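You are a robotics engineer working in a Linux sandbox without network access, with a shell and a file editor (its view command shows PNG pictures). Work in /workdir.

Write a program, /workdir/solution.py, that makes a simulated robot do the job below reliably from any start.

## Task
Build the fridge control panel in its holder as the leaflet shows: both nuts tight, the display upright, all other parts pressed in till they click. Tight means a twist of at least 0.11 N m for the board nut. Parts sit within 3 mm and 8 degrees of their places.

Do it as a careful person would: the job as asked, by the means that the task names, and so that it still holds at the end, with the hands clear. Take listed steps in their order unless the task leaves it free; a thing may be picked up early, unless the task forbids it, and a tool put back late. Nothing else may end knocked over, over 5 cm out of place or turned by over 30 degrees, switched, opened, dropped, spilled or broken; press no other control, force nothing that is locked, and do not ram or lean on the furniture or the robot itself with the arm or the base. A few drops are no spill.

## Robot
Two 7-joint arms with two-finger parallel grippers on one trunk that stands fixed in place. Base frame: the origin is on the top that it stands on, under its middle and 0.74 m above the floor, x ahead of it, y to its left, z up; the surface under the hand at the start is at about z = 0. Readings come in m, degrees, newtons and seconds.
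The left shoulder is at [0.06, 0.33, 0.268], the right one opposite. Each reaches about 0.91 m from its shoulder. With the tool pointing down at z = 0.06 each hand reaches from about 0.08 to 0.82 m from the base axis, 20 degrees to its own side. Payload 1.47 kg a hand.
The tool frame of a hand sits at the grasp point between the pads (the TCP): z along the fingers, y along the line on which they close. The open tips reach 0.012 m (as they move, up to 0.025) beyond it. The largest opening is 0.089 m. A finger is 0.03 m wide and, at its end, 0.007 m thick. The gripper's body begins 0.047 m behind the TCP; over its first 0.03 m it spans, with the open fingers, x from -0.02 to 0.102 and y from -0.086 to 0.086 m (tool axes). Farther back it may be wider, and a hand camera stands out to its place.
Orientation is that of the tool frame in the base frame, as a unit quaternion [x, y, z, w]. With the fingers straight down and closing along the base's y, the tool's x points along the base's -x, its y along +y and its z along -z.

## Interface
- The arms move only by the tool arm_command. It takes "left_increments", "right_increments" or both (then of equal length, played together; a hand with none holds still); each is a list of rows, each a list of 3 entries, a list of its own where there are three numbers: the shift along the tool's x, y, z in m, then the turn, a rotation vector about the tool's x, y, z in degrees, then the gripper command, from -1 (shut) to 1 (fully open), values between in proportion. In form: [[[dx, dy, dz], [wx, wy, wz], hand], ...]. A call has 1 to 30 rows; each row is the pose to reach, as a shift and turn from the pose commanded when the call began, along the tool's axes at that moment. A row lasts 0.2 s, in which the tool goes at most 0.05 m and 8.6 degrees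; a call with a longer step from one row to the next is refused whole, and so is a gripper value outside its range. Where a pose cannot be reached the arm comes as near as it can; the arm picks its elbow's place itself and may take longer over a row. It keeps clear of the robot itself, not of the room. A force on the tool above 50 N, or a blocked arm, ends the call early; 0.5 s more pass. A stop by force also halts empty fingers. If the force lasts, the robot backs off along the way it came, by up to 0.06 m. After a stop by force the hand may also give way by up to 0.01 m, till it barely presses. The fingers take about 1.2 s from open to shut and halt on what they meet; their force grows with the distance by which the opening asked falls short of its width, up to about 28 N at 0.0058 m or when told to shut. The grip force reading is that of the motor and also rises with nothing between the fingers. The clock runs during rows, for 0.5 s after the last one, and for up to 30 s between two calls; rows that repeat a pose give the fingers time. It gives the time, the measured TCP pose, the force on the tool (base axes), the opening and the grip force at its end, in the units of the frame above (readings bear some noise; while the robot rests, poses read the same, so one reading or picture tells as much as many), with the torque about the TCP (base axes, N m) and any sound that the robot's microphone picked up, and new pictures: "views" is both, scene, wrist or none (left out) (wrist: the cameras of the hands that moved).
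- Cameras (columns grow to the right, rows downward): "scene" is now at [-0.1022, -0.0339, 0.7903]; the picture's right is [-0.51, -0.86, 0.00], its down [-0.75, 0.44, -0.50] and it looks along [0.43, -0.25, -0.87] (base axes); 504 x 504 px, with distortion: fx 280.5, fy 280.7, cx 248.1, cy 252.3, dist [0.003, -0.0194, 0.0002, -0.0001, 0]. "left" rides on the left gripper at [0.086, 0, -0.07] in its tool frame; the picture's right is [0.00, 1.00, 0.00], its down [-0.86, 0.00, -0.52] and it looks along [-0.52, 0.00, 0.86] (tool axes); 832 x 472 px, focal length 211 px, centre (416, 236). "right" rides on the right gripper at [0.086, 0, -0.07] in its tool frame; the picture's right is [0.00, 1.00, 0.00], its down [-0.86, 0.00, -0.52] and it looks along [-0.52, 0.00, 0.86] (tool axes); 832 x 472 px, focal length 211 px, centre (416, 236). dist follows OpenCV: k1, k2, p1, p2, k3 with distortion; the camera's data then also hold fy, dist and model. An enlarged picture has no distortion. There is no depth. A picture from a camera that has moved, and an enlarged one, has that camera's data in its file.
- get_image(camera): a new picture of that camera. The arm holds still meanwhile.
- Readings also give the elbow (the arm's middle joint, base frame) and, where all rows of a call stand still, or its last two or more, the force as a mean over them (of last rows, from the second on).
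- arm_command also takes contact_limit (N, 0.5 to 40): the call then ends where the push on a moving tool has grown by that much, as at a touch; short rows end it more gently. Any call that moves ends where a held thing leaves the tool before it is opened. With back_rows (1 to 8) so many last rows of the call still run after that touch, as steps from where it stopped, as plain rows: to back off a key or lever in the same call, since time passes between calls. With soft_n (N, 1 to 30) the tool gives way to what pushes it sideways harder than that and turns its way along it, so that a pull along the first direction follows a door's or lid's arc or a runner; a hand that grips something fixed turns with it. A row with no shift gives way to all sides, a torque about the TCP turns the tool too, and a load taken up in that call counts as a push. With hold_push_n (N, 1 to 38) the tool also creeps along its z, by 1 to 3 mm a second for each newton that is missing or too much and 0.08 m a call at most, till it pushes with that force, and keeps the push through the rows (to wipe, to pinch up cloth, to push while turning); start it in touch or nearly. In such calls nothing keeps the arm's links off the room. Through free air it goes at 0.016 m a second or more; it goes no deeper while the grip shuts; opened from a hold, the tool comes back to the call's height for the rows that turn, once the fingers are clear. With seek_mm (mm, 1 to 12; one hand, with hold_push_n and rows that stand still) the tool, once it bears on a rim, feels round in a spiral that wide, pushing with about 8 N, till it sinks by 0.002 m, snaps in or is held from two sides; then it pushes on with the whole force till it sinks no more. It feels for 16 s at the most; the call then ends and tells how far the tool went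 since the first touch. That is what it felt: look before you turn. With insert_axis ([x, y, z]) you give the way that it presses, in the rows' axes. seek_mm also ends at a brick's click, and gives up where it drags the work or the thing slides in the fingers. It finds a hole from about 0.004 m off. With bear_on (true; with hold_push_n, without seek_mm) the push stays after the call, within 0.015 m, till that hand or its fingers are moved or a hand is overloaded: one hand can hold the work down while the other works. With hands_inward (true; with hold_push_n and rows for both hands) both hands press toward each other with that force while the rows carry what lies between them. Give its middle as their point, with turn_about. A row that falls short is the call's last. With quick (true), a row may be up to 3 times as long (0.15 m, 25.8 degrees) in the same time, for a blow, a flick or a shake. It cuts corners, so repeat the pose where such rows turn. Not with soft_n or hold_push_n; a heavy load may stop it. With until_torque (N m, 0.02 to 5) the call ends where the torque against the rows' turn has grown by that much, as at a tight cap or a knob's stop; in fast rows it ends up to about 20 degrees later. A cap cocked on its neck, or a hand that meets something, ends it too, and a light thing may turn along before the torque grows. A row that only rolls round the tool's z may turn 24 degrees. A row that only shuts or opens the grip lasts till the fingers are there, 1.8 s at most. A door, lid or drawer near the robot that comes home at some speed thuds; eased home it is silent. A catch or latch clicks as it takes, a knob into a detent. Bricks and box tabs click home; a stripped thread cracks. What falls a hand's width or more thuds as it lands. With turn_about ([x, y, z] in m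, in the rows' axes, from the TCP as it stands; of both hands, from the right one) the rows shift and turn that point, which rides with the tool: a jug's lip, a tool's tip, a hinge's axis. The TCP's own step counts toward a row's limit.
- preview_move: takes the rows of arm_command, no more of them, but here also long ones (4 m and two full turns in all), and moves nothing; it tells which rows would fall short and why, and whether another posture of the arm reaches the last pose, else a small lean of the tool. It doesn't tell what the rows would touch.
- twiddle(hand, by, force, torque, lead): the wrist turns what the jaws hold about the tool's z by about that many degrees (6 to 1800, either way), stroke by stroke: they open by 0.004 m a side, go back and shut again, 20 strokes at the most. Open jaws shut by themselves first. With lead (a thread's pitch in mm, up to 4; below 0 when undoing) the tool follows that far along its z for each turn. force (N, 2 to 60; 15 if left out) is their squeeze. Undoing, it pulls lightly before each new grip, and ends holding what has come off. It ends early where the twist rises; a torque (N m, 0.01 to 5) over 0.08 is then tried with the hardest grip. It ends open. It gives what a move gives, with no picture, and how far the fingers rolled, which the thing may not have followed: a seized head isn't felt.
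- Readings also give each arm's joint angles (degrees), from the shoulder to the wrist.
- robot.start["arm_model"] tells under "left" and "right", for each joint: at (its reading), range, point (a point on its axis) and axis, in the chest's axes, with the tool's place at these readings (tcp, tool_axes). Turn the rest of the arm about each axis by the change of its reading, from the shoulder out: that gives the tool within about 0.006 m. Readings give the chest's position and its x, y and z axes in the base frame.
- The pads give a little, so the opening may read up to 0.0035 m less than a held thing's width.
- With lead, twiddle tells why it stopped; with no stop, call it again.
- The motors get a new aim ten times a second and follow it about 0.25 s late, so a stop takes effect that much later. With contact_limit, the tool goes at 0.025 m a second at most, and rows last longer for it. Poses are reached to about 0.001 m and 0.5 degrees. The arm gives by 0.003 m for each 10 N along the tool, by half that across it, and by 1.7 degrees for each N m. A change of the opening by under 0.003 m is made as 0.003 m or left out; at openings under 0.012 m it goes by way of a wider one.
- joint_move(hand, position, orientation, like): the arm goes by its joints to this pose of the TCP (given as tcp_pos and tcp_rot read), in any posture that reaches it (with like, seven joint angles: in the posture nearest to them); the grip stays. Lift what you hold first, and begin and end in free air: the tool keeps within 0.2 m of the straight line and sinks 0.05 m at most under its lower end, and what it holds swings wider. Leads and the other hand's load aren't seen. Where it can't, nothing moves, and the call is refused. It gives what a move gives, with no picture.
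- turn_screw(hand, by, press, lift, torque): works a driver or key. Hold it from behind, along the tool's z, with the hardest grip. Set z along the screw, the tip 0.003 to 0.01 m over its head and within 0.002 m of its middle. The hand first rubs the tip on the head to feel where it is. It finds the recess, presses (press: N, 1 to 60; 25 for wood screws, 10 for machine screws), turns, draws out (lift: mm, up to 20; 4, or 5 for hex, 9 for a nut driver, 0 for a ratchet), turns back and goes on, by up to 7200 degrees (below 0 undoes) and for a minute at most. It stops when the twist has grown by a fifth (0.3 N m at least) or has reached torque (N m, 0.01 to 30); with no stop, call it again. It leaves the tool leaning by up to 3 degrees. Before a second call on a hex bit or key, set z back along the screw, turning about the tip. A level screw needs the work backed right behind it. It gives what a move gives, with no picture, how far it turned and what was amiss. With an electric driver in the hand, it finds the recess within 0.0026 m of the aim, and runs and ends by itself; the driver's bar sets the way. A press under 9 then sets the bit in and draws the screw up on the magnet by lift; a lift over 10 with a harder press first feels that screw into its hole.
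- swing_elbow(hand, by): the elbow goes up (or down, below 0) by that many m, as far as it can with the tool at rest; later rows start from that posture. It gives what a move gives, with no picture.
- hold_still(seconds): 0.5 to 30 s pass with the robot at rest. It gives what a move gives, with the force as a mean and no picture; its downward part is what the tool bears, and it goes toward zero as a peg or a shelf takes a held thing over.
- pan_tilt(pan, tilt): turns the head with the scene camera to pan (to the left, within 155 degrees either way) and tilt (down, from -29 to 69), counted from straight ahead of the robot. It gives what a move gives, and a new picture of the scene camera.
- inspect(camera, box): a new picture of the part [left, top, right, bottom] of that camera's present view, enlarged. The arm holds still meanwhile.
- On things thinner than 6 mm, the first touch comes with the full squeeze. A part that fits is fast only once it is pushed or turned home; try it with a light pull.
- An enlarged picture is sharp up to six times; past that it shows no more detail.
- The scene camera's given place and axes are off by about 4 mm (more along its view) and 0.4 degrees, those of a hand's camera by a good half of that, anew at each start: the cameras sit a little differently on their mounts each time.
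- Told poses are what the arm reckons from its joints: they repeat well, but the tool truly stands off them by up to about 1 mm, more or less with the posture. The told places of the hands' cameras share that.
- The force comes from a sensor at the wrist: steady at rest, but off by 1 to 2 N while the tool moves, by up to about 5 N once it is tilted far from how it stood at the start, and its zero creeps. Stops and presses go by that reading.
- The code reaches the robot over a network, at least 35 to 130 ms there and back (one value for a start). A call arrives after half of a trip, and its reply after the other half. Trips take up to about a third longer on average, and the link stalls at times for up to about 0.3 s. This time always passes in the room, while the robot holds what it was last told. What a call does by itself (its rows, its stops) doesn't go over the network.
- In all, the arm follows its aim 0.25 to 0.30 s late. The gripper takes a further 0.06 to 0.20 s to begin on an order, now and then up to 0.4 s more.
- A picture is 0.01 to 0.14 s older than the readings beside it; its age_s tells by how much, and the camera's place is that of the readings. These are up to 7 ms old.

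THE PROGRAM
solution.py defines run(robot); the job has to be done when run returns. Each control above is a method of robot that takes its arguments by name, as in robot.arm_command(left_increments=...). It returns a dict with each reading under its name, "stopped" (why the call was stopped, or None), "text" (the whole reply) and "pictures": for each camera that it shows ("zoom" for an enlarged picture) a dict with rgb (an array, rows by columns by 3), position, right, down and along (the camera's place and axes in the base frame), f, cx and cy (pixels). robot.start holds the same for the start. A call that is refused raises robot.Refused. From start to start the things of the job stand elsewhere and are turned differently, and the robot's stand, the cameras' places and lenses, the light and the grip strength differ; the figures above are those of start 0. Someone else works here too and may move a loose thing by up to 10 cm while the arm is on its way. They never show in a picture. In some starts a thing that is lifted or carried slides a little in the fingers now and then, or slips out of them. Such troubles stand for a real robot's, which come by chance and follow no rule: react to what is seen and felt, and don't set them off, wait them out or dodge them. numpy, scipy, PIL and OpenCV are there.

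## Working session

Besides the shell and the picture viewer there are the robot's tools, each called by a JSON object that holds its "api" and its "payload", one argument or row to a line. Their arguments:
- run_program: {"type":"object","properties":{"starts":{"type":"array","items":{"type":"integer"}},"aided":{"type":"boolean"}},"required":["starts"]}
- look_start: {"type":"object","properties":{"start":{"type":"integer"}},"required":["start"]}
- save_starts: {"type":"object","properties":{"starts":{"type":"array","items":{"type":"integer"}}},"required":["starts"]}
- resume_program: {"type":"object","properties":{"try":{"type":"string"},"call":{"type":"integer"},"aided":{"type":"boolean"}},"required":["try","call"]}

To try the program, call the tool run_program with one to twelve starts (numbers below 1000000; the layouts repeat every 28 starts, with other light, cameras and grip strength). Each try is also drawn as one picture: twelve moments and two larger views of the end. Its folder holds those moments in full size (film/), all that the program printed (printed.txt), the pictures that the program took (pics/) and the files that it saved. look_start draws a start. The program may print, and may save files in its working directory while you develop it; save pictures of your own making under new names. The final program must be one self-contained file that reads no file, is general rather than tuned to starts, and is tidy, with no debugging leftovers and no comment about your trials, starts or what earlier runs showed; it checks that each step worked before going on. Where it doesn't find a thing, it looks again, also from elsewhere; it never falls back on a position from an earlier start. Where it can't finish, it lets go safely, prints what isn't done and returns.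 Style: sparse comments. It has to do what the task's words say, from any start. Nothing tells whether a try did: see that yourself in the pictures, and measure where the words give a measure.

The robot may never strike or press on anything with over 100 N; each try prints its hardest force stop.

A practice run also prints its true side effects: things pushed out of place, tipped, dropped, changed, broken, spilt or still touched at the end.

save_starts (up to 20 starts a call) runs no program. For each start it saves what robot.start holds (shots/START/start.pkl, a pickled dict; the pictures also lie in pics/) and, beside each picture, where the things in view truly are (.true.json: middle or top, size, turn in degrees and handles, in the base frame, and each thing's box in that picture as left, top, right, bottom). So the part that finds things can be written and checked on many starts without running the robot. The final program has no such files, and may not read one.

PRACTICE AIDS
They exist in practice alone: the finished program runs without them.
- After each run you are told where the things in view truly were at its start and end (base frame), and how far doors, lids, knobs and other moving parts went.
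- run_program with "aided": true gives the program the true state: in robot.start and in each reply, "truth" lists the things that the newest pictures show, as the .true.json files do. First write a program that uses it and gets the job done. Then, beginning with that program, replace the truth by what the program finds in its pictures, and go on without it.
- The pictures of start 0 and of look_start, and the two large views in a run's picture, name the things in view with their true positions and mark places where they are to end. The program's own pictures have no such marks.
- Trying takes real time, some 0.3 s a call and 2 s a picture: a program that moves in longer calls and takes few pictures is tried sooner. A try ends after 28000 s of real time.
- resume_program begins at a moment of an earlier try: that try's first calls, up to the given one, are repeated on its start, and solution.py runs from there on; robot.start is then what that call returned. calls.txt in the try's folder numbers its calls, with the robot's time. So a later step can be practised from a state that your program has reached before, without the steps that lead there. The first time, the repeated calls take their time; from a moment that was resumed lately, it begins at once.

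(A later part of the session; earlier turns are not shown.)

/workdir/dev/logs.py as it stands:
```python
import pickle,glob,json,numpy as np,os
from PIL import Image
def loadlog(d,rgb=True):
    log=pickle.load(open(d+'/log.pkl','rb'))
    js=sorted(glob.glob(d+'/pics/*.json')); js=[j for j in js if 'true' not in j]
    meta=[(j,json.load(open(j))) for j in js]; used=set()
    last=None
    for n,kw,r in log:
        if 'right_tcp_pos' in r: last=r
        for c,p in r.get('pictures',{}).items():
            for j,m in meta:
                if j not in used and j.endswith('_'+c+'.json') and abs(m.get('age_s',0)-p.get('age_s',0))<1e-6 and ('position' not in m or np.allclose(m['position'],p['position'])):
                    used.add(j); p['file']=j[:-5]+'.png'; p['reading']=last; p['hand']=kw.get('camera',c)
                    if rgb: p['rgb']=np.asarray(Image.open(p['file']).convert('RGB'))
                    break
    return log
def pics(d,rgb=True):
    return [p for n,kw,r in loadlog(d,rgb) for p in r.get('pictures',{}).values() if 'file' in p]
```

```bash
cd /workdir && grep -v stroke runs/035_start249/trace.txt | cut -c1-190 | sed -n 1,190p
```

```text
  30 t33 survey holder[ 314.7 -364.7    0. ] board[ 194.2 -308.6    8.4] cover[ 476.4 -386.1    0. ] fuse rest[ 389.9 -172.2    0. ] fuse[ 389.4 -172.5   11.8] display[288.6 -40.4   0. ] rel
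  42 t54   fit measure_plate pin/plate s0.74 n435 d[-0.4 -1.   0.2] r[0.  0.  0.1] 
  46 t59   best sight board s0.90 m0.99 n873 d[-0.5 -0.2  0.7] tilt3.8  TRUE err[-1.1 -0.7  0.1] yaw-0.0 tilt4 z[0.0, 0.045]
  51 t65 sink 0.9 of 18 F[-0.2 -0.5  0.5]
  53 t68 take == board right g26@-62,0,13 o26.0 lean4 q[ 72. -22. -38. 161. 161. -35. 157.]
  56 t70 measure_hold board s0.87 hold[-60.8  -0.1  28. ] TRUE err[-0.9 -0.1 -0.1] yaw-0.4 tilt1 z[0.051, 0.078]
  59 t72 measure_hold board s0.83 hold[-61.   -0.1  27.9] TRUE err[-1.1  0.4  0.3] yaw0.1 tilt0 z[0.041, 0.069]
  63 t79 sink 0.8 of 18 F[-0.7 -0.6  1.5]
  66 t82   refine board s0.88 n898 d[ 0.4 -1.1 -0.4] tilt0.6  TRUE err[-0.8 -0.4 -0.4] yaw0.1 tilt0 z[0.026, 0.052]
  73 t92   best sight nut s0.91 m0.60 n106 d[1.4 0.2 0. ] tilt0.0  TRUE err[ 0.6  1.  -0.5] yaw0.0 tilt0 z[0.0, 0.011]
  76 t97 sink -0.2 of 18 F[-0.2 -0.4  0.2]
  79 t101 take == nut right g20@0,0,13 o20.0 lean0 q[-14.  -4. -25. 146.  -2.  38.  22.]
  81 t103 measure_hold nut s0.00 hold[-0.3 -0.  27.8] TRUE err[ 0.2  0.6 -0.9] yaw0.0 tilt0 z[0.064, 0.075]
  81 t103   fit measure_base board s0.83 n67 d[-0.8  1.3  0. ] r[0. 0. 0.]  TRUE err[0.3 0.4 0. ] yaw0.2 tilt0 z[0.026, 0.052]
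  81 t103   fit aim pin/plate s0.69 n32 d[ 0.2 -0.3  0. ] r[0. 0. 0.] 
  83 t104 measure_hold nut s0.00 hold[-0.3 -0.  27.8] TRUE err[-0.2  0.2 -0.2] yaw0.0 tilt0 z[0.043, 0.054]
  83 t104   fit measure_base board s0.83 n57 d[-0.1 -0.3  0. ] r[0.  0.  0.1]  TRUE err[-0.   0.5  0. ] yaw0.2 tilt0 z[0.026, 0.052]
  86 t109 sink 5.8 of 15 F[ 0.1 -0.2  0.7]
 239 t383 sink 5.1 of 17 F[-0.1 -0.2  0.6]
 239 t383 touch 1.1
 239 t383 screw None
 241 t384   refine nut s0.85 n88 d[-0.7 -0.5  0. ] tilt0.0  TRUE err[-0.2  0.   0. ] yaw0.0 tilt0 z[0.029, 0.04]
 245 t392   best sight nut s0.95 m0.60 n106 d[-0.2 -0.1  0. ] tilt0.0  TRUE err[-0.7  0.3 -0.5] yaw0.0 tilt0 z[0.0, 0.011]
 247 t396 sink 0.2 of 18 F[ 0.1 -0.3  0.8]
 250 t400 take == nut right g20@0,0,13 o19.2 lean0 q[ 16. -13.  20. 155.   8.  37. 134.]
 252 t401 measure_hold nut s0.00 hold[-1.  -0.  27.7] TRUE err[-1.2  0.4 -0.8] yaw0.0 tilt0 z[0.064, 0.075]
 252 t401   fit measure_base board s0.81 n132 d[2.2 1.  0. ] r[ 0.   0.  -0.1]  TRUE err[-1.   0.4  4. ] yaw0.1 tilt2 z[0.017, 0.052]
 252 t401   fit aim pin/plate s0.79 n32 d[-0.9 -0.8  0. ] r[0. 0. 0.] 
 254 t402 measure_hold nut s0.00 hold[-1.  -0.  27.7] TRUE err[-1.  -0.2 -0.9] yaw0.0 tilt0 z[0.043, 0.054]
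 254 t402   fit measure_base board s0.73 n84 d[0.3 0.1 0. ] r[0.  0.  0.1]  TRUE err[-0.9  0.   4. ] yaw0.2 tilt2 z[0.017, 0.052]
 257 t407 sink 6.4 of 15 F[-0.3 -0.3  1.5]
 436 t730 sink 4.0 of 17 F[-0.4 -0.2  1.8]
 436 t730 touch 0.0
 436 t730 screw None
 438 t732   refine nut s0.79 n86 d[-0.7  1.6  0. ] tilt0.0  TRUE err[-1.1 -0.4  0. ] yaw0.0 tilt1 z[0.029, 0.04]
 442 t736   best sight fuse s0.93 m0.60 n96 d[-0.3  0.6  0. ] tilt0.0  TRUE err[-0.9  0.1 -0.2] yaw0.2 tilt9 z[0.012, 0.019]
 447 t743 sink 0.7 of 18 F[ 0.4 -0.1  1. ]
 450 t746 take == fuse right g6@0,0,13 o6.4 lean25 q[ 10.   0.  27. 142. -31.  51. 132.]
 452 t747 measure_hold fuse s0.00 hold[-12.3  -0.   25.3] TRUE err[-0.7  0.  -1. ] yaw0.1 tilt9 z[0.064, 0.072]
 452 t747   fit measure_base board s0.74 n132 d[3.1 0.4 0. ] r[0. 0. 0.]  TRUE err[-0.5 -0.1  4. ] yaw0.2 tilt2 z[0.018, 0.052]
 454 t749 measure_hold fuse s0.00 hold[-12.3  -0.   25.3] TRUE err[-0.5 -0.3 -0.8] yaw0.2 tilt9 z[0.046, 0.054]
 454 t749   fit measure_base board s0.69 n116 d[0.  0.2 0. ] r[ 0.  0. -0.]  TRUE err[-0.3 -0.1  4. ] yaw0.2 tilt2 z[0.018, 0.052]
 459 t756 sink 3.2 of 13 F[0.1 0.  1.5]
 464 t763   fit measure_base board s0.72 n306 d[-1.   2.2  0. ] r[0. 0. 1.]  TRUE err[1.9 0.9 4. ] yaw1.3 tilt2 z[0.018, 0.052]
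 464 t763   refine fuse s0.91 n96 d[ 0.7 -1.   0. ] tilt0.0  TRUE err[ 1.4 -0.1  1. ] yaw0.3 tilt9 z[0.037, 0.044]
 468 t769 sink -0.3 of 10 F[0.1 0.  1.4]
 472 t773   fit measure_base board s0.72 n306 d[-0.6 -0.2  0. ] r[0.  0.  0.1]  TRUE err[1.6 0.5 4. ] yaw1.3 tilt2 z[0.018, 0.052]
 472 t773   refine fuse s0.87 n96 d[ 0.7 -0.8  0. ] tilt0.0  TRUE err[1.1 0.7 1. ] yaw0.3 tilt9 z[0.037, 0.044]
 475 t777 sink 0.2 of 10 F[0.  0.3 1.3]
 479 t782   fit measure_base board s0.71 n300 d[-0.   0.2  0. ] r[ 0.  0. -0.]  TRUE err[1.9 0.5 4. ] yaw1.3 tilt2 z[0.018, 0.052]
 479 t782   refine fuse s0.95 n96 d[ 0.7 -0.7  0. ] tilt0.0  TRUE err[ 1.3 -0.2  1. ] yaw0.4 tilt9 z[0.037, 0.044]
 485 t788 sink 0.3 of 10 F[-0.1 -0.1  1.3]
 493 t801 sink 6.7 of 15 F[ 0.1 -0.3  1.1]
 493 t801 touch 2.7
 495 t804 HEARD snap
 496 t805 push True ((12, 20, 28, 37),)
 498 t806   refine fuse s0.89 n96 d[ 0.1 -0.3  0. ] tilt0.0  TRUE err[0.8 0.2 1. ] yaw1.8 tilt29 z[0.032, 0.042]
 503 t814   best sight buzzer s0.93 m0.60 n70 d[0.8 0.3 0. ] tilt0.0  TRUE err[-0.4 -0.1 -0.5] yaw0.0 tilt0 z[0.0, 0.017]
 507 t820 sink -0.2 of 18 F[0.  0.  1.2]
 510 t825 take == buzzer right g16@0,0,13 o15.6 lean0 q[-30. -38. -29. 170. -24.  46.  54.]
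 513 t827 measure_hold buzzer s0.00 hold[-0.5 -0.1 33.4] TRUE err[-0.3  0.2 -0.7] yaw0.0 tilt0 z[0.064, 0.081]
 513 t827   fit measure_base board s0.73 n236 d[ 1.9 -2.   0. ] r[ 0.   0.  -0.2]  TRUE err[-0.1 -1.4  4. ] yaw1.1 tilt2 z[0.018, 0.052]
 516 t830 measure_hold buzzer s0.00 hold[-0.5 -0.1 33.4] TRUE err[-0.   0.3 -0.2] yaw0.0 tilt0 z[0.039, 0.056]
 516 t830   fit measure_base board s0.67 n172 d[ 0.4 -0.2  0. ] r[ 0.   0.  -0.4]  TRUE err[-0.3 -1.8  4. ] yaw0.7 tilt2 z[0.018, 0.052]
 519 t834 sink 0.1 of 10 F[-0.1 -0.2  1. ]
 521 t838 HEARD snap
 522 t838 push True ((9, 16),)
 525 t841   refine buzzer s0.72 n70 d[-0.2  0.9  0. ] tilt0.0  TRUE err[-0.8  0.1  2.5] yaw0.0 tilt2 z[0.026, 0.044]
 529 t847   best sight relay s0.88 m0.60 n136 d[1.5 2.4 0. ] tilt0.0  TRUE err[-0.8  0.8  0. ] yaw-0.1 tilt0 z[0.0, 0.018]
 533 t853 sink 0.3 of 18 F[-0.1  0.1  1.4]
 536 t856 take == relay right g20@0,0,13 o20.0 lean0 q[ 14.  10.  12. 129.  -3.  42.  -2.]
 539 t860 measure_hold relay s0.00 hold[-0.8  0.1 33.4] TRUE err[-0.1 -0.9 -1.3] yaw-0.2 tilt0 z[0.065, 0.083]
 539 t860   fit measure_base board s0.62 n201 d[-2.1  0.4  0. ] r[ 0.   0.  -0.2]  TRUE err[0.1 1.3 4. ] yaw0.5 tilt2 z[0.018, 0.052]
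 544 t864 measure_hold relay s0.00 hold[-0.8  0.1 33.4] TRUE err[-0.5 -0.8 -1.2] yaw-0.3 tilt1 z[0.039, 0.057]
 544 t864   fit measure_base board s0.66 n122 d[-0.1 -0.   0. ] r[0.  0.  0.1]  TRUE err[0.1 1.3 4. ] yaw0.6 tilt2 z[0.018, 0.052]
 546 t868 sink 0.0 of 10 F[-0.1  0.2  1.1]
 549 t872 push False ((9, 16),)
 559 t885 sink 3.6 of 12 F[-0.3 -0.2  1.9]
 559 t885 touch -0.4
 562 t890 HEARD snap
 563 t891 push True ((12, 20, 28, 37),)
 565 t892   refine relay s0.86 n102 d[ 0.5 -1.1  0. ] tilt0.0  TRUE err[-0.1  0.2  2. ] yaw0.3 tilt2 z[0.027, 0.045]
 574 t903   best sight display s0.82 m0.99 n196 d[-1.8  1.3  0. ] tilt0.0  TRUE err[-2.3 -0.1  0. ] yaw0.7 tilt0 z[0.0, 0.018]
 576 t907 sink -0.2 of 18 F[ 0.  -0.2  1.4]
 579 t911 take == display right g24@0,0,13 o24.0 lean0 q[  86.   24.  -43.  116. -158.  -48.  -13.]
 582 t915 measure_hold display s0.00 hold[-0.   0.  32.8] TRUE err[-1.   1.8 -0.4] yaw-0.3 tilt0 z[0.064, 0.082]
 582 t915   fit measure_base board s0.60 n185 d[ 1.9 -0.3  0. ] r[ 0.   0.  -0.3]  TRUE err[-0.2 -0.5  4. ] yaw0.3 tilt2 z[0.018, 0.052]
 585 t918 measure_hold display s0.00 hold[-0.   0.  32.8] TRUE err[-1.2  1.8 -0.2] yaw0.4 tilt0 z[0.038, 0.056]
 585 t918   fit measure_base board s0.63 n151 d[0.5 0.2 0. ] r[0.  0.  0.1]  TRUE err[ 0.1 -1.   4. ] yaw0.4 tilt2 z[0.018, 0.052]
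 590 t924 sink 0.7 of 10 F[ 0.6 -0.4  0.9]
 593 t929 push False ((9, 16),)
 600 t940 sink 1.2 of 12 F[ 0.  -0.2  2.3]
 600 t940 RAISE touch Trouble the display is not in its place
Trying again: the display is not in its place.
 601 t942 fell_home False
 605 t946 examine 0.09 10s display [ 315.5 -380.6   27.5] TRUE err[-1.5  1.4  1.5] yaw0.3 tilt1 z[0.026, 0.045]
 605 t946 search display [ 315.5 -380.6   27.5] TRUE err[-1.5  1.4  1.5] yaw0.3 tilt1 z[0.026, 0.045]
 611 t963   best sight display s0.91 m0.96 n174 d[ 1.1 -0.8  0. ] tilt0.0  TRUE err[-0.4  0.5  1.5] yaw0.4 tilt1 z[0.026, 0.045]
 614 t968 sink 0.4 of 18 F[0.1 0.1 1.8]
 618 t972 take == display right g24@0,0,13 o24.0 lean0 q[ 14. -33. -29. 167. -23.  44. -85.]
 620 t973 measure_hold display s0.00 hold[ 0.2  0.1 33.1] TRUE err[0.6 0.2 0.5] yaw0.5 tilt1 z[0.063, 0.082]
 620 t973   fit measure_base board s0.63 n190 d[-2.8  0.3  0. ] r[0.  0.  0.1]  TRUE err[0.3 1.8 4. ] yaw0.5 tilt2 z[0.018, 0.052]
 622 t975 measure_hold display s0.00 hold[ 0.2  0.1 33.1] TRUE err[0.3 0.3 0.3] yaw0.6 tilt1 z[0.036, 0.055]
 622 t975   fit measure_base board s0.62 n153 d[-0.8  0.   0. ] r[ 0.  0. -0.]  TRUE err[0.3 2.5 4. ] yaw0.4 tilt2 z[0.018, 0.052]
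 624 t978 sink -0.1 of 10 F[ 0.8 -0.4  1.3]
 627 t983 push False ((9, 16),)
 635 t995 sink 1.9 of 12 F[-0.1  0.3  2.7]
 635 t995 touch -2.1
 640 t1003 push False ((12, 20, 28, 37),)
 640 t1003 RAISE fit Misfit the display does not click
Trying again: the display does not click.
 645 t1008 examine 0.04 7s display/inverted [ 319.9 -395.8    0. ] TRUE err[  2.9 -13.8 -26. ] yaw-89.8 tilt1 z[0.026, 0.045]
 648 t1022 RAISE tip_over Trouble the display is out of reach
Trying again: the display is out of reach.
 648 t1022 fell_home False
 654 t1028 examine 0.09 18s NO TRUE err[  2.9 -13.8 -26. ] yaw-89.8 tilt1 z[0.026, 0.045]
 675 t1118 examine 0.04 7s display/inverted [ 476.5 -395.9   23.7] TRUE err[159.5 -13.9  -2.3] yaw85.4 tilt1 z[0.026, 0.045]
 675 t1118 search display/inverted [ 476.5 -395.9   23.7] TRUE err[159.5 -13.9  -2.3] yaw85.4 tilt1 z[0.026, 0.045]
 677 t1130 RAISE tip_over Trouble the display is out of reach
Trying again: the display is out of reach.
 677 t1130 fell_home False
 683 t1136 examine 0.09 20s NO TRUE err[159.5 -13.9  -2.3] yaw85.4 tilt1 z[0.026, 0.045]
 717 t1317 examine 0.04 11s display [ 319.3 -378.9   35. ] TRUE err[2.3 3.1 9. ] yaw-179.7 tilt1 z[0.026, 0.045]
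 717 t1317 search display [ 319.3 -378.9   35. ] TRUE err[2.3 3.1 9. ] yaw-179.7 tilt1 z[0.026, 0.045]
 720 t1332   best sight display s0.72 m0.90 n196 d[-1.5  0.8  0. ] tilt0.0  TRUE err[0.8 3.9 9. ] yaw0.7 tilt1 z[0.026, 0.045]
 720 t1332 RAISE take Trouble the display has moved
Trying again: the display has moved.
 724 t1335 examine 0.04 10s display [ 317.7 -392.3   29.2] TRUE err[  0.7 -10.3   3.2] yaw0.5 tilt1 z[0.026, 0.045]
 727 t1346   best sight display s0.71 m0.75 n196 d[-0.2  2.9  0. ] tilt0.0  TRUE err[ 0.5 -7.5  3.2] yaw0.4 tilt1 z[0.026, 0.045]
 731 t1352 sink -0.5 of 18 F[0.  0.  1.9]
 735 t1356 take == display right g24@0,0,13 o24.0 lean0 q[ -14.  -29.    0.  168.    1.   41. -105.]
 737 t1356 measure_hold display s0.00 hold[-2.9  0.3 33.1] TRUE err[  0.6 -10.    2.6] yaw0.5 tilt1 z[0.06, 0.08]
 737 t1356   fit measure_base board s0.51 n180 d[0.7 0.3 0. ] r[ 0.  0. -0.]  TRUE err[0.6 1.8 4. ] yaw0.4 tilt2 z[0.018, 0.052]
 739 t1358 measure_hold display s0.00 hold[-2.9  0.3 33.1] TRUE err[  0. -10.   3.] yaw0.5 tilt2 z[0.035, 0.054]
 739 t1358   fit measure_base board s0.48 n144 d[0.9 0.2 0. ] r[ 0.  0. -0.]  TRUE err[0.9 0.9 4. ] yaw0.4 tilt2 z[0.018, 0.052]
 744 t1364 sink 5.1 of 10 F[-0.5  0.1  2.1]
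 745 t1381 SEEK display 17.2s moved [ 4.3 -0.7 -0.8] F [0.  1.8 9.1] None 
 746 t1381    after  TRUE err[-0.3 -9.4  2.3] yaw0.1 tilt2 z[0.029, 0.049]
 749 t1386 push False ((9, 16),)
 757 t1397 sink 5.4 of 12 F[ 0.  -0.2  1.7]
 757 t1397 touch 1.4
 762 t1405 push False ((12, 20, 28, 37),)
 762 t1405 RAISE fit Misfit the display does not click
Trying again: the display does not click.
 767 t1409 examine 0.04 6s display [ 322.6 -372.1   31.3] TRUE err[0.6 0.9 1.3] yaw0.5 tilt2 z[0.029, 0.049]
 770 t1417   best sight display s0.88 m0.97 n185 d[-0.1 -0.1  0. ] tilt0.0  TRUE err[0.4 0.8 1.3] yaw0.6 tilt2 z[0.029, 0.049]
 775 t1423 sink -0.2 of 18 F[ 0.1 -0.2  2.2]
 779 t1426 take == display right g24@0,0,13 o24.0 lean0 q[ -9. -29.   0. 167.  -0.  41. -98.]
 781 t1427 measure_hold display s0.00 hold[-0.1  0.1 32.7] TRUE err[0.3 0.1 1.5] yaw0.3 tilt2 z[0.062, 0.081]
 781 t1427   fit measure_base board s0.63 n182 d[-2.1 -0.1  0. ] r[0.  0.  0.1]  TRUE err[0.7 1.9 4. ] yaw0.5 tilt2 z[0.018, 0.052]
 783 t1429 measure_hold display s0.00 hold[-0.1  0.1 32.7] TRUE err[0.2 0.6 1.7] yaw0.3 tilt2 z[0.036, 0.055]
 783 t1429   fit measure_base board s0.59 n149 d[-0.2  0.1  0. ] r[ 0.   0.  -0.1]  TRUE err[0.8 2.2 4. ] yaw0.4 tilt2 z[0.018, 0.052]
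 787 t1434 sink 2.2 of 10 F[-0.1 -0.1  2.5]
 790 t1439 push False ((9, 16),)
 797 t1450 sink 5.0 of 12 F[0.  0.1 1.9]
 797 t1450 touch 1.0
 802 t1458 push False ((12, 20, 28, 37),)
 802 t1458 RAISE fit Misfit the display does not click
Trying again: the display does not click.
 807 t1461 examine 0.04 10s display/inverted [ 321.3 -377.8   30. ] TRUE err[ 0.3  0.2 -0. ] yaw-89.8 tilt2 z[0.029, 0.049]
 810 t1477   best sight display/inverted s0.87 m0.60 n84 d[-1.8 -0.3  0. ] tilt0.0  TRUE err[-1.5 -0.1 -0. ] yaw89.9 tilt2 z[0.029, 0.049]
 816 t1484 sink 5.2 of 18 F[-0.6 -0.8  3.7]
 816 t1484 RAISE take Trouble the fingers do not get round the display
Trying again: the fingers do not get round the display.
 821 t1488 examine 0.04 8s display [ 321.8 -378.1   29.7] TRUE err[-0.2 -0.1 -0.3] yaw-0.1 tilt2 z[0.029, 0.049]
 824 t1500   best sight display s0.85 m1.00 n192 d[-0.3  0.   0. ] tilt0.0  TRUE err[-0.6 -0.1 -0.3] yaw-0.3 tilt2 z[0.029, 0.049]
 829 t1505 sink 0.6 of 18 F[-0.1 -0.1  2.2]
 833 t1509 take == display right g24@0,0,13 o24.0 lean0 q[-11. -29.   1. 167.   1.  41.  79.]
 835 t1510 measure_hold display s0.00 hold[-0.3  0.  33.7] TRUE err[-0.4  0.5  0. ] yaw0.3 tilt2 z[0.064, 0.083]
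 835 t1510   fit measure_base board s0.59 n176 d[ 3.7 -0.3  0. ] r[ 0.  0. -0.]  TRUE err[ 0.6 -1.5  4. ] yaw0.3 tilt2 z[0.018, 0.052]
 837 t1512 measure_hold display s0.00 hold[-0.3  0.  33.7] TRUE err[-0.8  0.8 -0.6] yaw0.6 tilt2 z[0.037, 0.056]
 837 t1512   fit measure_base board s0.56 n152 d[0.8 0.1 0. ] r[0.  0.  0.1]  TRUE err[ 0.6 -2.3  4. ] yaw0.4 tilt2 z[0.018, 0.052]
 840 t1517 sink 2.3 of 10 F[-0.5  0.1  2.2]
 843 t1521 push False ((9, 16),)
 850 t1532 sink 5.5 of 12 F[0.1 0.1 2.7]
 850 t1532 touch 1.5
 855 t1539 push False ((12, 20, 28, 37),)
 855 t1539 RAISE fit Misfit the display does not click
Trying again: the display does not click.
 860 t1544 examine 0.04 14s display/inverted [ 327.9 -366.1    6.8] TRUE err[ -2.1  19.9 -22.2] yaw-0.8 tilt2 z[0.029, 0.048]
 862 t1560 RAISE tip_over Trouble the display is out of reach
Trying again: the display is out of reach.
 862 t1560 fell_home False
 868 t1565 examine 0.09 18s display/lying [ 327.8 -364.1    5.9] TRUE err[ -2.2  21.9 -20.1] yaw-0.8 tilt2 z[0.029, 0.048]
 868 t1565 search display/lying [ 327.8 -364.1    5.9] TRUE err[ -2.2  21.9 -20.1] yaw-0.8 tilt2 z[0.029, 0.048]
 870 t1585 RAISE tip_over Trouble the display is out of reach
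Trying again: the display is out of reach.
 870 t1585 fell_home False
 876 t1591 examine 0.09 4s display/inverted [ 342.8 -393.9    0. ] TRUE err[ 12.8  -7.9 -29. ] yaw89.2 tilt2 z[0.029, 0.048]
 876 t1591 search display/inverted [ 342.8 -393.9    0. ] TRUE err[ 12.8  -7.9 -29. ] yaw89.2 tilt2 z[0.029, 0.048]
```

```bash
cd /workdir && sed -n 15,50p runs/035_start249/trace.txt | cut -c1-190; ls runs/035_start249 | head -20; cat dev/show.py; cat dev/common.py | head -40
```

```text
  81 t103   fit aim pin/plate s0.69 n32 d[ 0.2 -0.3  0. ] r[0. 0. 0.] 
  83 t104 measure_hold nut s0.00 hold[-0.3 -0.  27.8] TRUE err[-0.2  0.2 -0.2] yaw0.0 tilt0 z[0.043, 0.054]
  83 t104   fit measure_base board s0.83 n57 d[-0.1 -0.3  0. ] r[0.  0.  0.1]  TRUE err[-0.   0.5  0. ] yaw0.2 tilt0 z[0.026, 0.052]
  86 t109 sink 5.8 of 15 F[ 0.1 -0.2  0.7]
 146 t217 stroke 18 0.1 False sum 1008 Mz 0.03 ([0.031, 0.042], 0, -100.0)
 203 t325 stroke 6 0.1 False sum 2016 Mz 0.03 ([0.029, 0.04], 0, -40.0)
 213 t343 stroke 6 0.1 True sum 2124 Mz 0.02 ([0.029, 0.04], 0, -98.0)
 216 t351 stroke 2 0.18 False sum 2160 Mz 0.17 ([0.029, 0.04], 0, -135.0)
 222 t358 stroke 6 0.1 True sum 2196 Mz 0.03 ([0.029, 0.04], 0, -140.0)
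 227 t365 stroke 2 0.18 True sum 2232 Mz 0.01 ([0.029, 0.04], 0, -140.0)
 232 t371 stroke 2 0.18 True sum 2268 Mz 0.02 ([0.029, 0.04], 0, -140.0)
 239 t383 sink 5.1 of 17 F[-0.1 -0.2  0.6]
 239 t383 touch 1.1
 239 t383 screw None
 241 t384   refine nut s0.85 n88 d[-0.7 -0.5  0. ] tilt0.0  TRUE err[-0.2  0.   0. ] yaw0.0 tilt0 z[0.029, 0.04]
 245 t392   best sight nut s0.95 m0.60 n106 d[-0.2 -0.1  0. ] tilt0.0  TRUE err[-0.7  0.3 -0.5] yaw0.0 tilt0 z[0.0, 0.011]
 247 t396 sink 0.2 of 18 F[ 0.1 -0.3  0.8]
 250 t400 take == nut right g20@0,0,13 o19.2 lean0 q[ 16. -13.  20. 155.   8.  37. 134.]
 252 t401 measure_hold nut s0.00 hold[-1.  -0.  27.7] TRUE err[-1.2  0.4 -0.8] yaw0.0 tilt0 z[0.064, 0.075]
 252 t401   fit measure_base board s0.81 n132 d[2.2 1.  0. ] r[ 0.   0.  -0.1]  TRUE err[-1.   0.4  4. ] yaw0.1 tilt2 z[0.017, 0.052]
 252 t401   fit aim pin/plate s0.79 n32 d[-0.9 -0.8  0. ] r[0. 0. 0.] 
 254 t402 measure_hold nut s0.00 hold[-1.  -0.  27.7] TRUE err[-1.  -0.2 -0.9] yaw0.0 tilt0 z[0.043, 0.054]
 254 t402   fit measure_base board s0.73 n84 d[0.3 0.1 0. ] r[0.  0.  0.1]  TRUE err[-0.9  0.   4. ] yaw0.2 tilt2 z[0.017, 0.052]
 257 t407 sink 6.4 of 15 F[-0.3 -0.3  1.5]
 317 t515 stroke 18 0.1 False sum 1008 Mz 0.03 ([0.031, 0.042], 0, 69.0)
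 374 t624 stroke 6 0.1 False sum 2016 Mz 0.02 ([0.029, 0.04], 0, 142.0)
 389 t653 stroke 6 0.1 True sum 2232 Mz 0.0 ([0.032, 0.044], 1, -30.0)
 392 t660 stroke 2 0.18 False sum 2268 Mz 0.01 ([0.032, 0.044], 1, -43.0)
 398 t667 stroke 6 0.1 True sum 2304 Mz 0.0 ([0.032, 0.043], 1, -19.0)
 403 t674 stroke 2 0.18 True sum 2340 Mz 0.0 ([0.029, 0.04], 0, -4.0)
 406 t681 stroke 2 0.18 False sum 2376 Mz 0.02 ([0.029, 0.04], 0, -40.0)
 417 t701 stroke 6 0.1 True sum 2520 Mz 0.0 ([0.033, 0.044], 2, -139.0)
 423 t710 stroke 2 0.18 True sum 2556 Mz 0.0 ([0.029, 0.04], 1, -125.0)
 428 t718 stroke 2 0.18 True sum 2592 Mz 0.0 ([0.029, 0.04], 1, -125.0)
 436 t730 sink 4.0 of 17 F[-0.4 -0.2  1.8]
 436 t730 touch 0.0
calls.txt
ex.pkl
film
film.png
log.pkl
pics
printed.txt
solution.py
trace.txt
# show.py cols scale run:idx ...  (pictures by call index; run like 019_start6)
from common import *
if os.path.exists('/tmp/s.png'): os.remove('/tmp/s.png')
ims=[]; L={}
for a in sys.argv[3:]:
    d,ii=a.split(':')
    if d not in L: L[d]=loadlog('runs/'+d,False)
    for i in ii.split(','):
        if i[0]=='f': im=np.asarray(Image.open(sorted(glob.glob(f'runs/{d}/film/*'))[int(i[1:])]).convert('RGB'))
        else:
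            k=int(i)
            while not any('file' in p for p in L[d][k][2].get('pictures',{}).values()): k-=1
            im=bright(np.asarray(Image.open([p for p in L[d][k][2]['pictures'].values() if 'file' in p][-1]['file']).convert('RGB')))
        im=im.copy(); cv2.putText(im,f'{d[4:]}:{i}',(5,22),0,.7,(255,255,0),2); ims.append(im)
tile(ims,int(sys.argv[1]),'/tmp/s.png',float(sys.argv[2]))
import sys,glob,os,pickle,json
sys.path.insert(0,'/workdir/dev')
from logs import *
from PIL import Image
for _f in sorted(glob.glob('/workdir/src/*.py')): exec(compile(open(_f).read(),_f,'exec'),globals())
np.set_printoptions(precision=4,suppress=True,linewidth=200)
def bright(rgb): return (255*(rgb/255.)**0.7).astype(np.uint8)
def draw(fit,view,k=1,im=None):
    if im is None: im=cv2.resize(bright(view.rgb),None,fx=k,fy=k,interpolation=cv2.INTER_CUBIC)
    for s,h in zip(fit.sightings,fit.hits):
        if s.view is view:
            for p,ok in zip(s.pixels(fit.x),h):
                cv2.circle(im,tuple(np.rint(((p+0.5)*k-0.5)*16).astype(int).tolist()),12,(0,255,255) if ok>0.3 else (255,0,0),-1,cv2.LINE_AA,4)
    return im
def tile(ims,cols,out,scale=1):
    w=max(i.shape[1] for i in ims); h=max(i.shape[0] for i in ims)
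    S=np.zeros((h*((len(ims)+cols-1)//cols),w*cols,3),np.uint8)
    for k,i in enumerate(ims): S[k//cols*h:k//cols*h+i.shape[0],k%cols*w:k%cols*w+i.shape[1]]=i
    if scale!=1: S=cv2.resize(S,None,fx=scale,fy=scale,interpolation=cv2.INTER_AREA)
    Image.fromarray(S).save(out)
def ortho(view,pose,z,u0,u1,v0,v1,s=6,grid=10):
    U,V=np.meshgrid(np.arange(u0,u1,1/s),np.arange(v1,v0,-1/s))
    m=view.project(pose(np.stack([U,V,U*0+z],-1)*MM)).astype(np.float32)
    im=bright(cv2.remap(view.rgb,m,None,cv2.INTER_CUBIC))
    if grid:
        for k in range(int(np.ceil(u0/grid)),int(u1/grid)+1):
            x=int(round((k*grid-u0)*s)); cv2.putText(im,str(k*grid),(x+2,12),0,0.4,(255,255,0))
            for j in range(int(np.ceil(v0/grid)),int(v1/grid)+1):
                cv2.circle(im,(x,int(round((v1-j*grid)*s))),1,(255,0,255),-1)
    return im
def loadpic(f):
    j=json.load(open(f.replace('.png','.json'))); j={k:(np.array(v) if isinstance(v,list) else v) for k,v in j.items()}
    j['rgb']=np.asarray(Image.open(f).convert('RGB')); j['file']=f; return j
```

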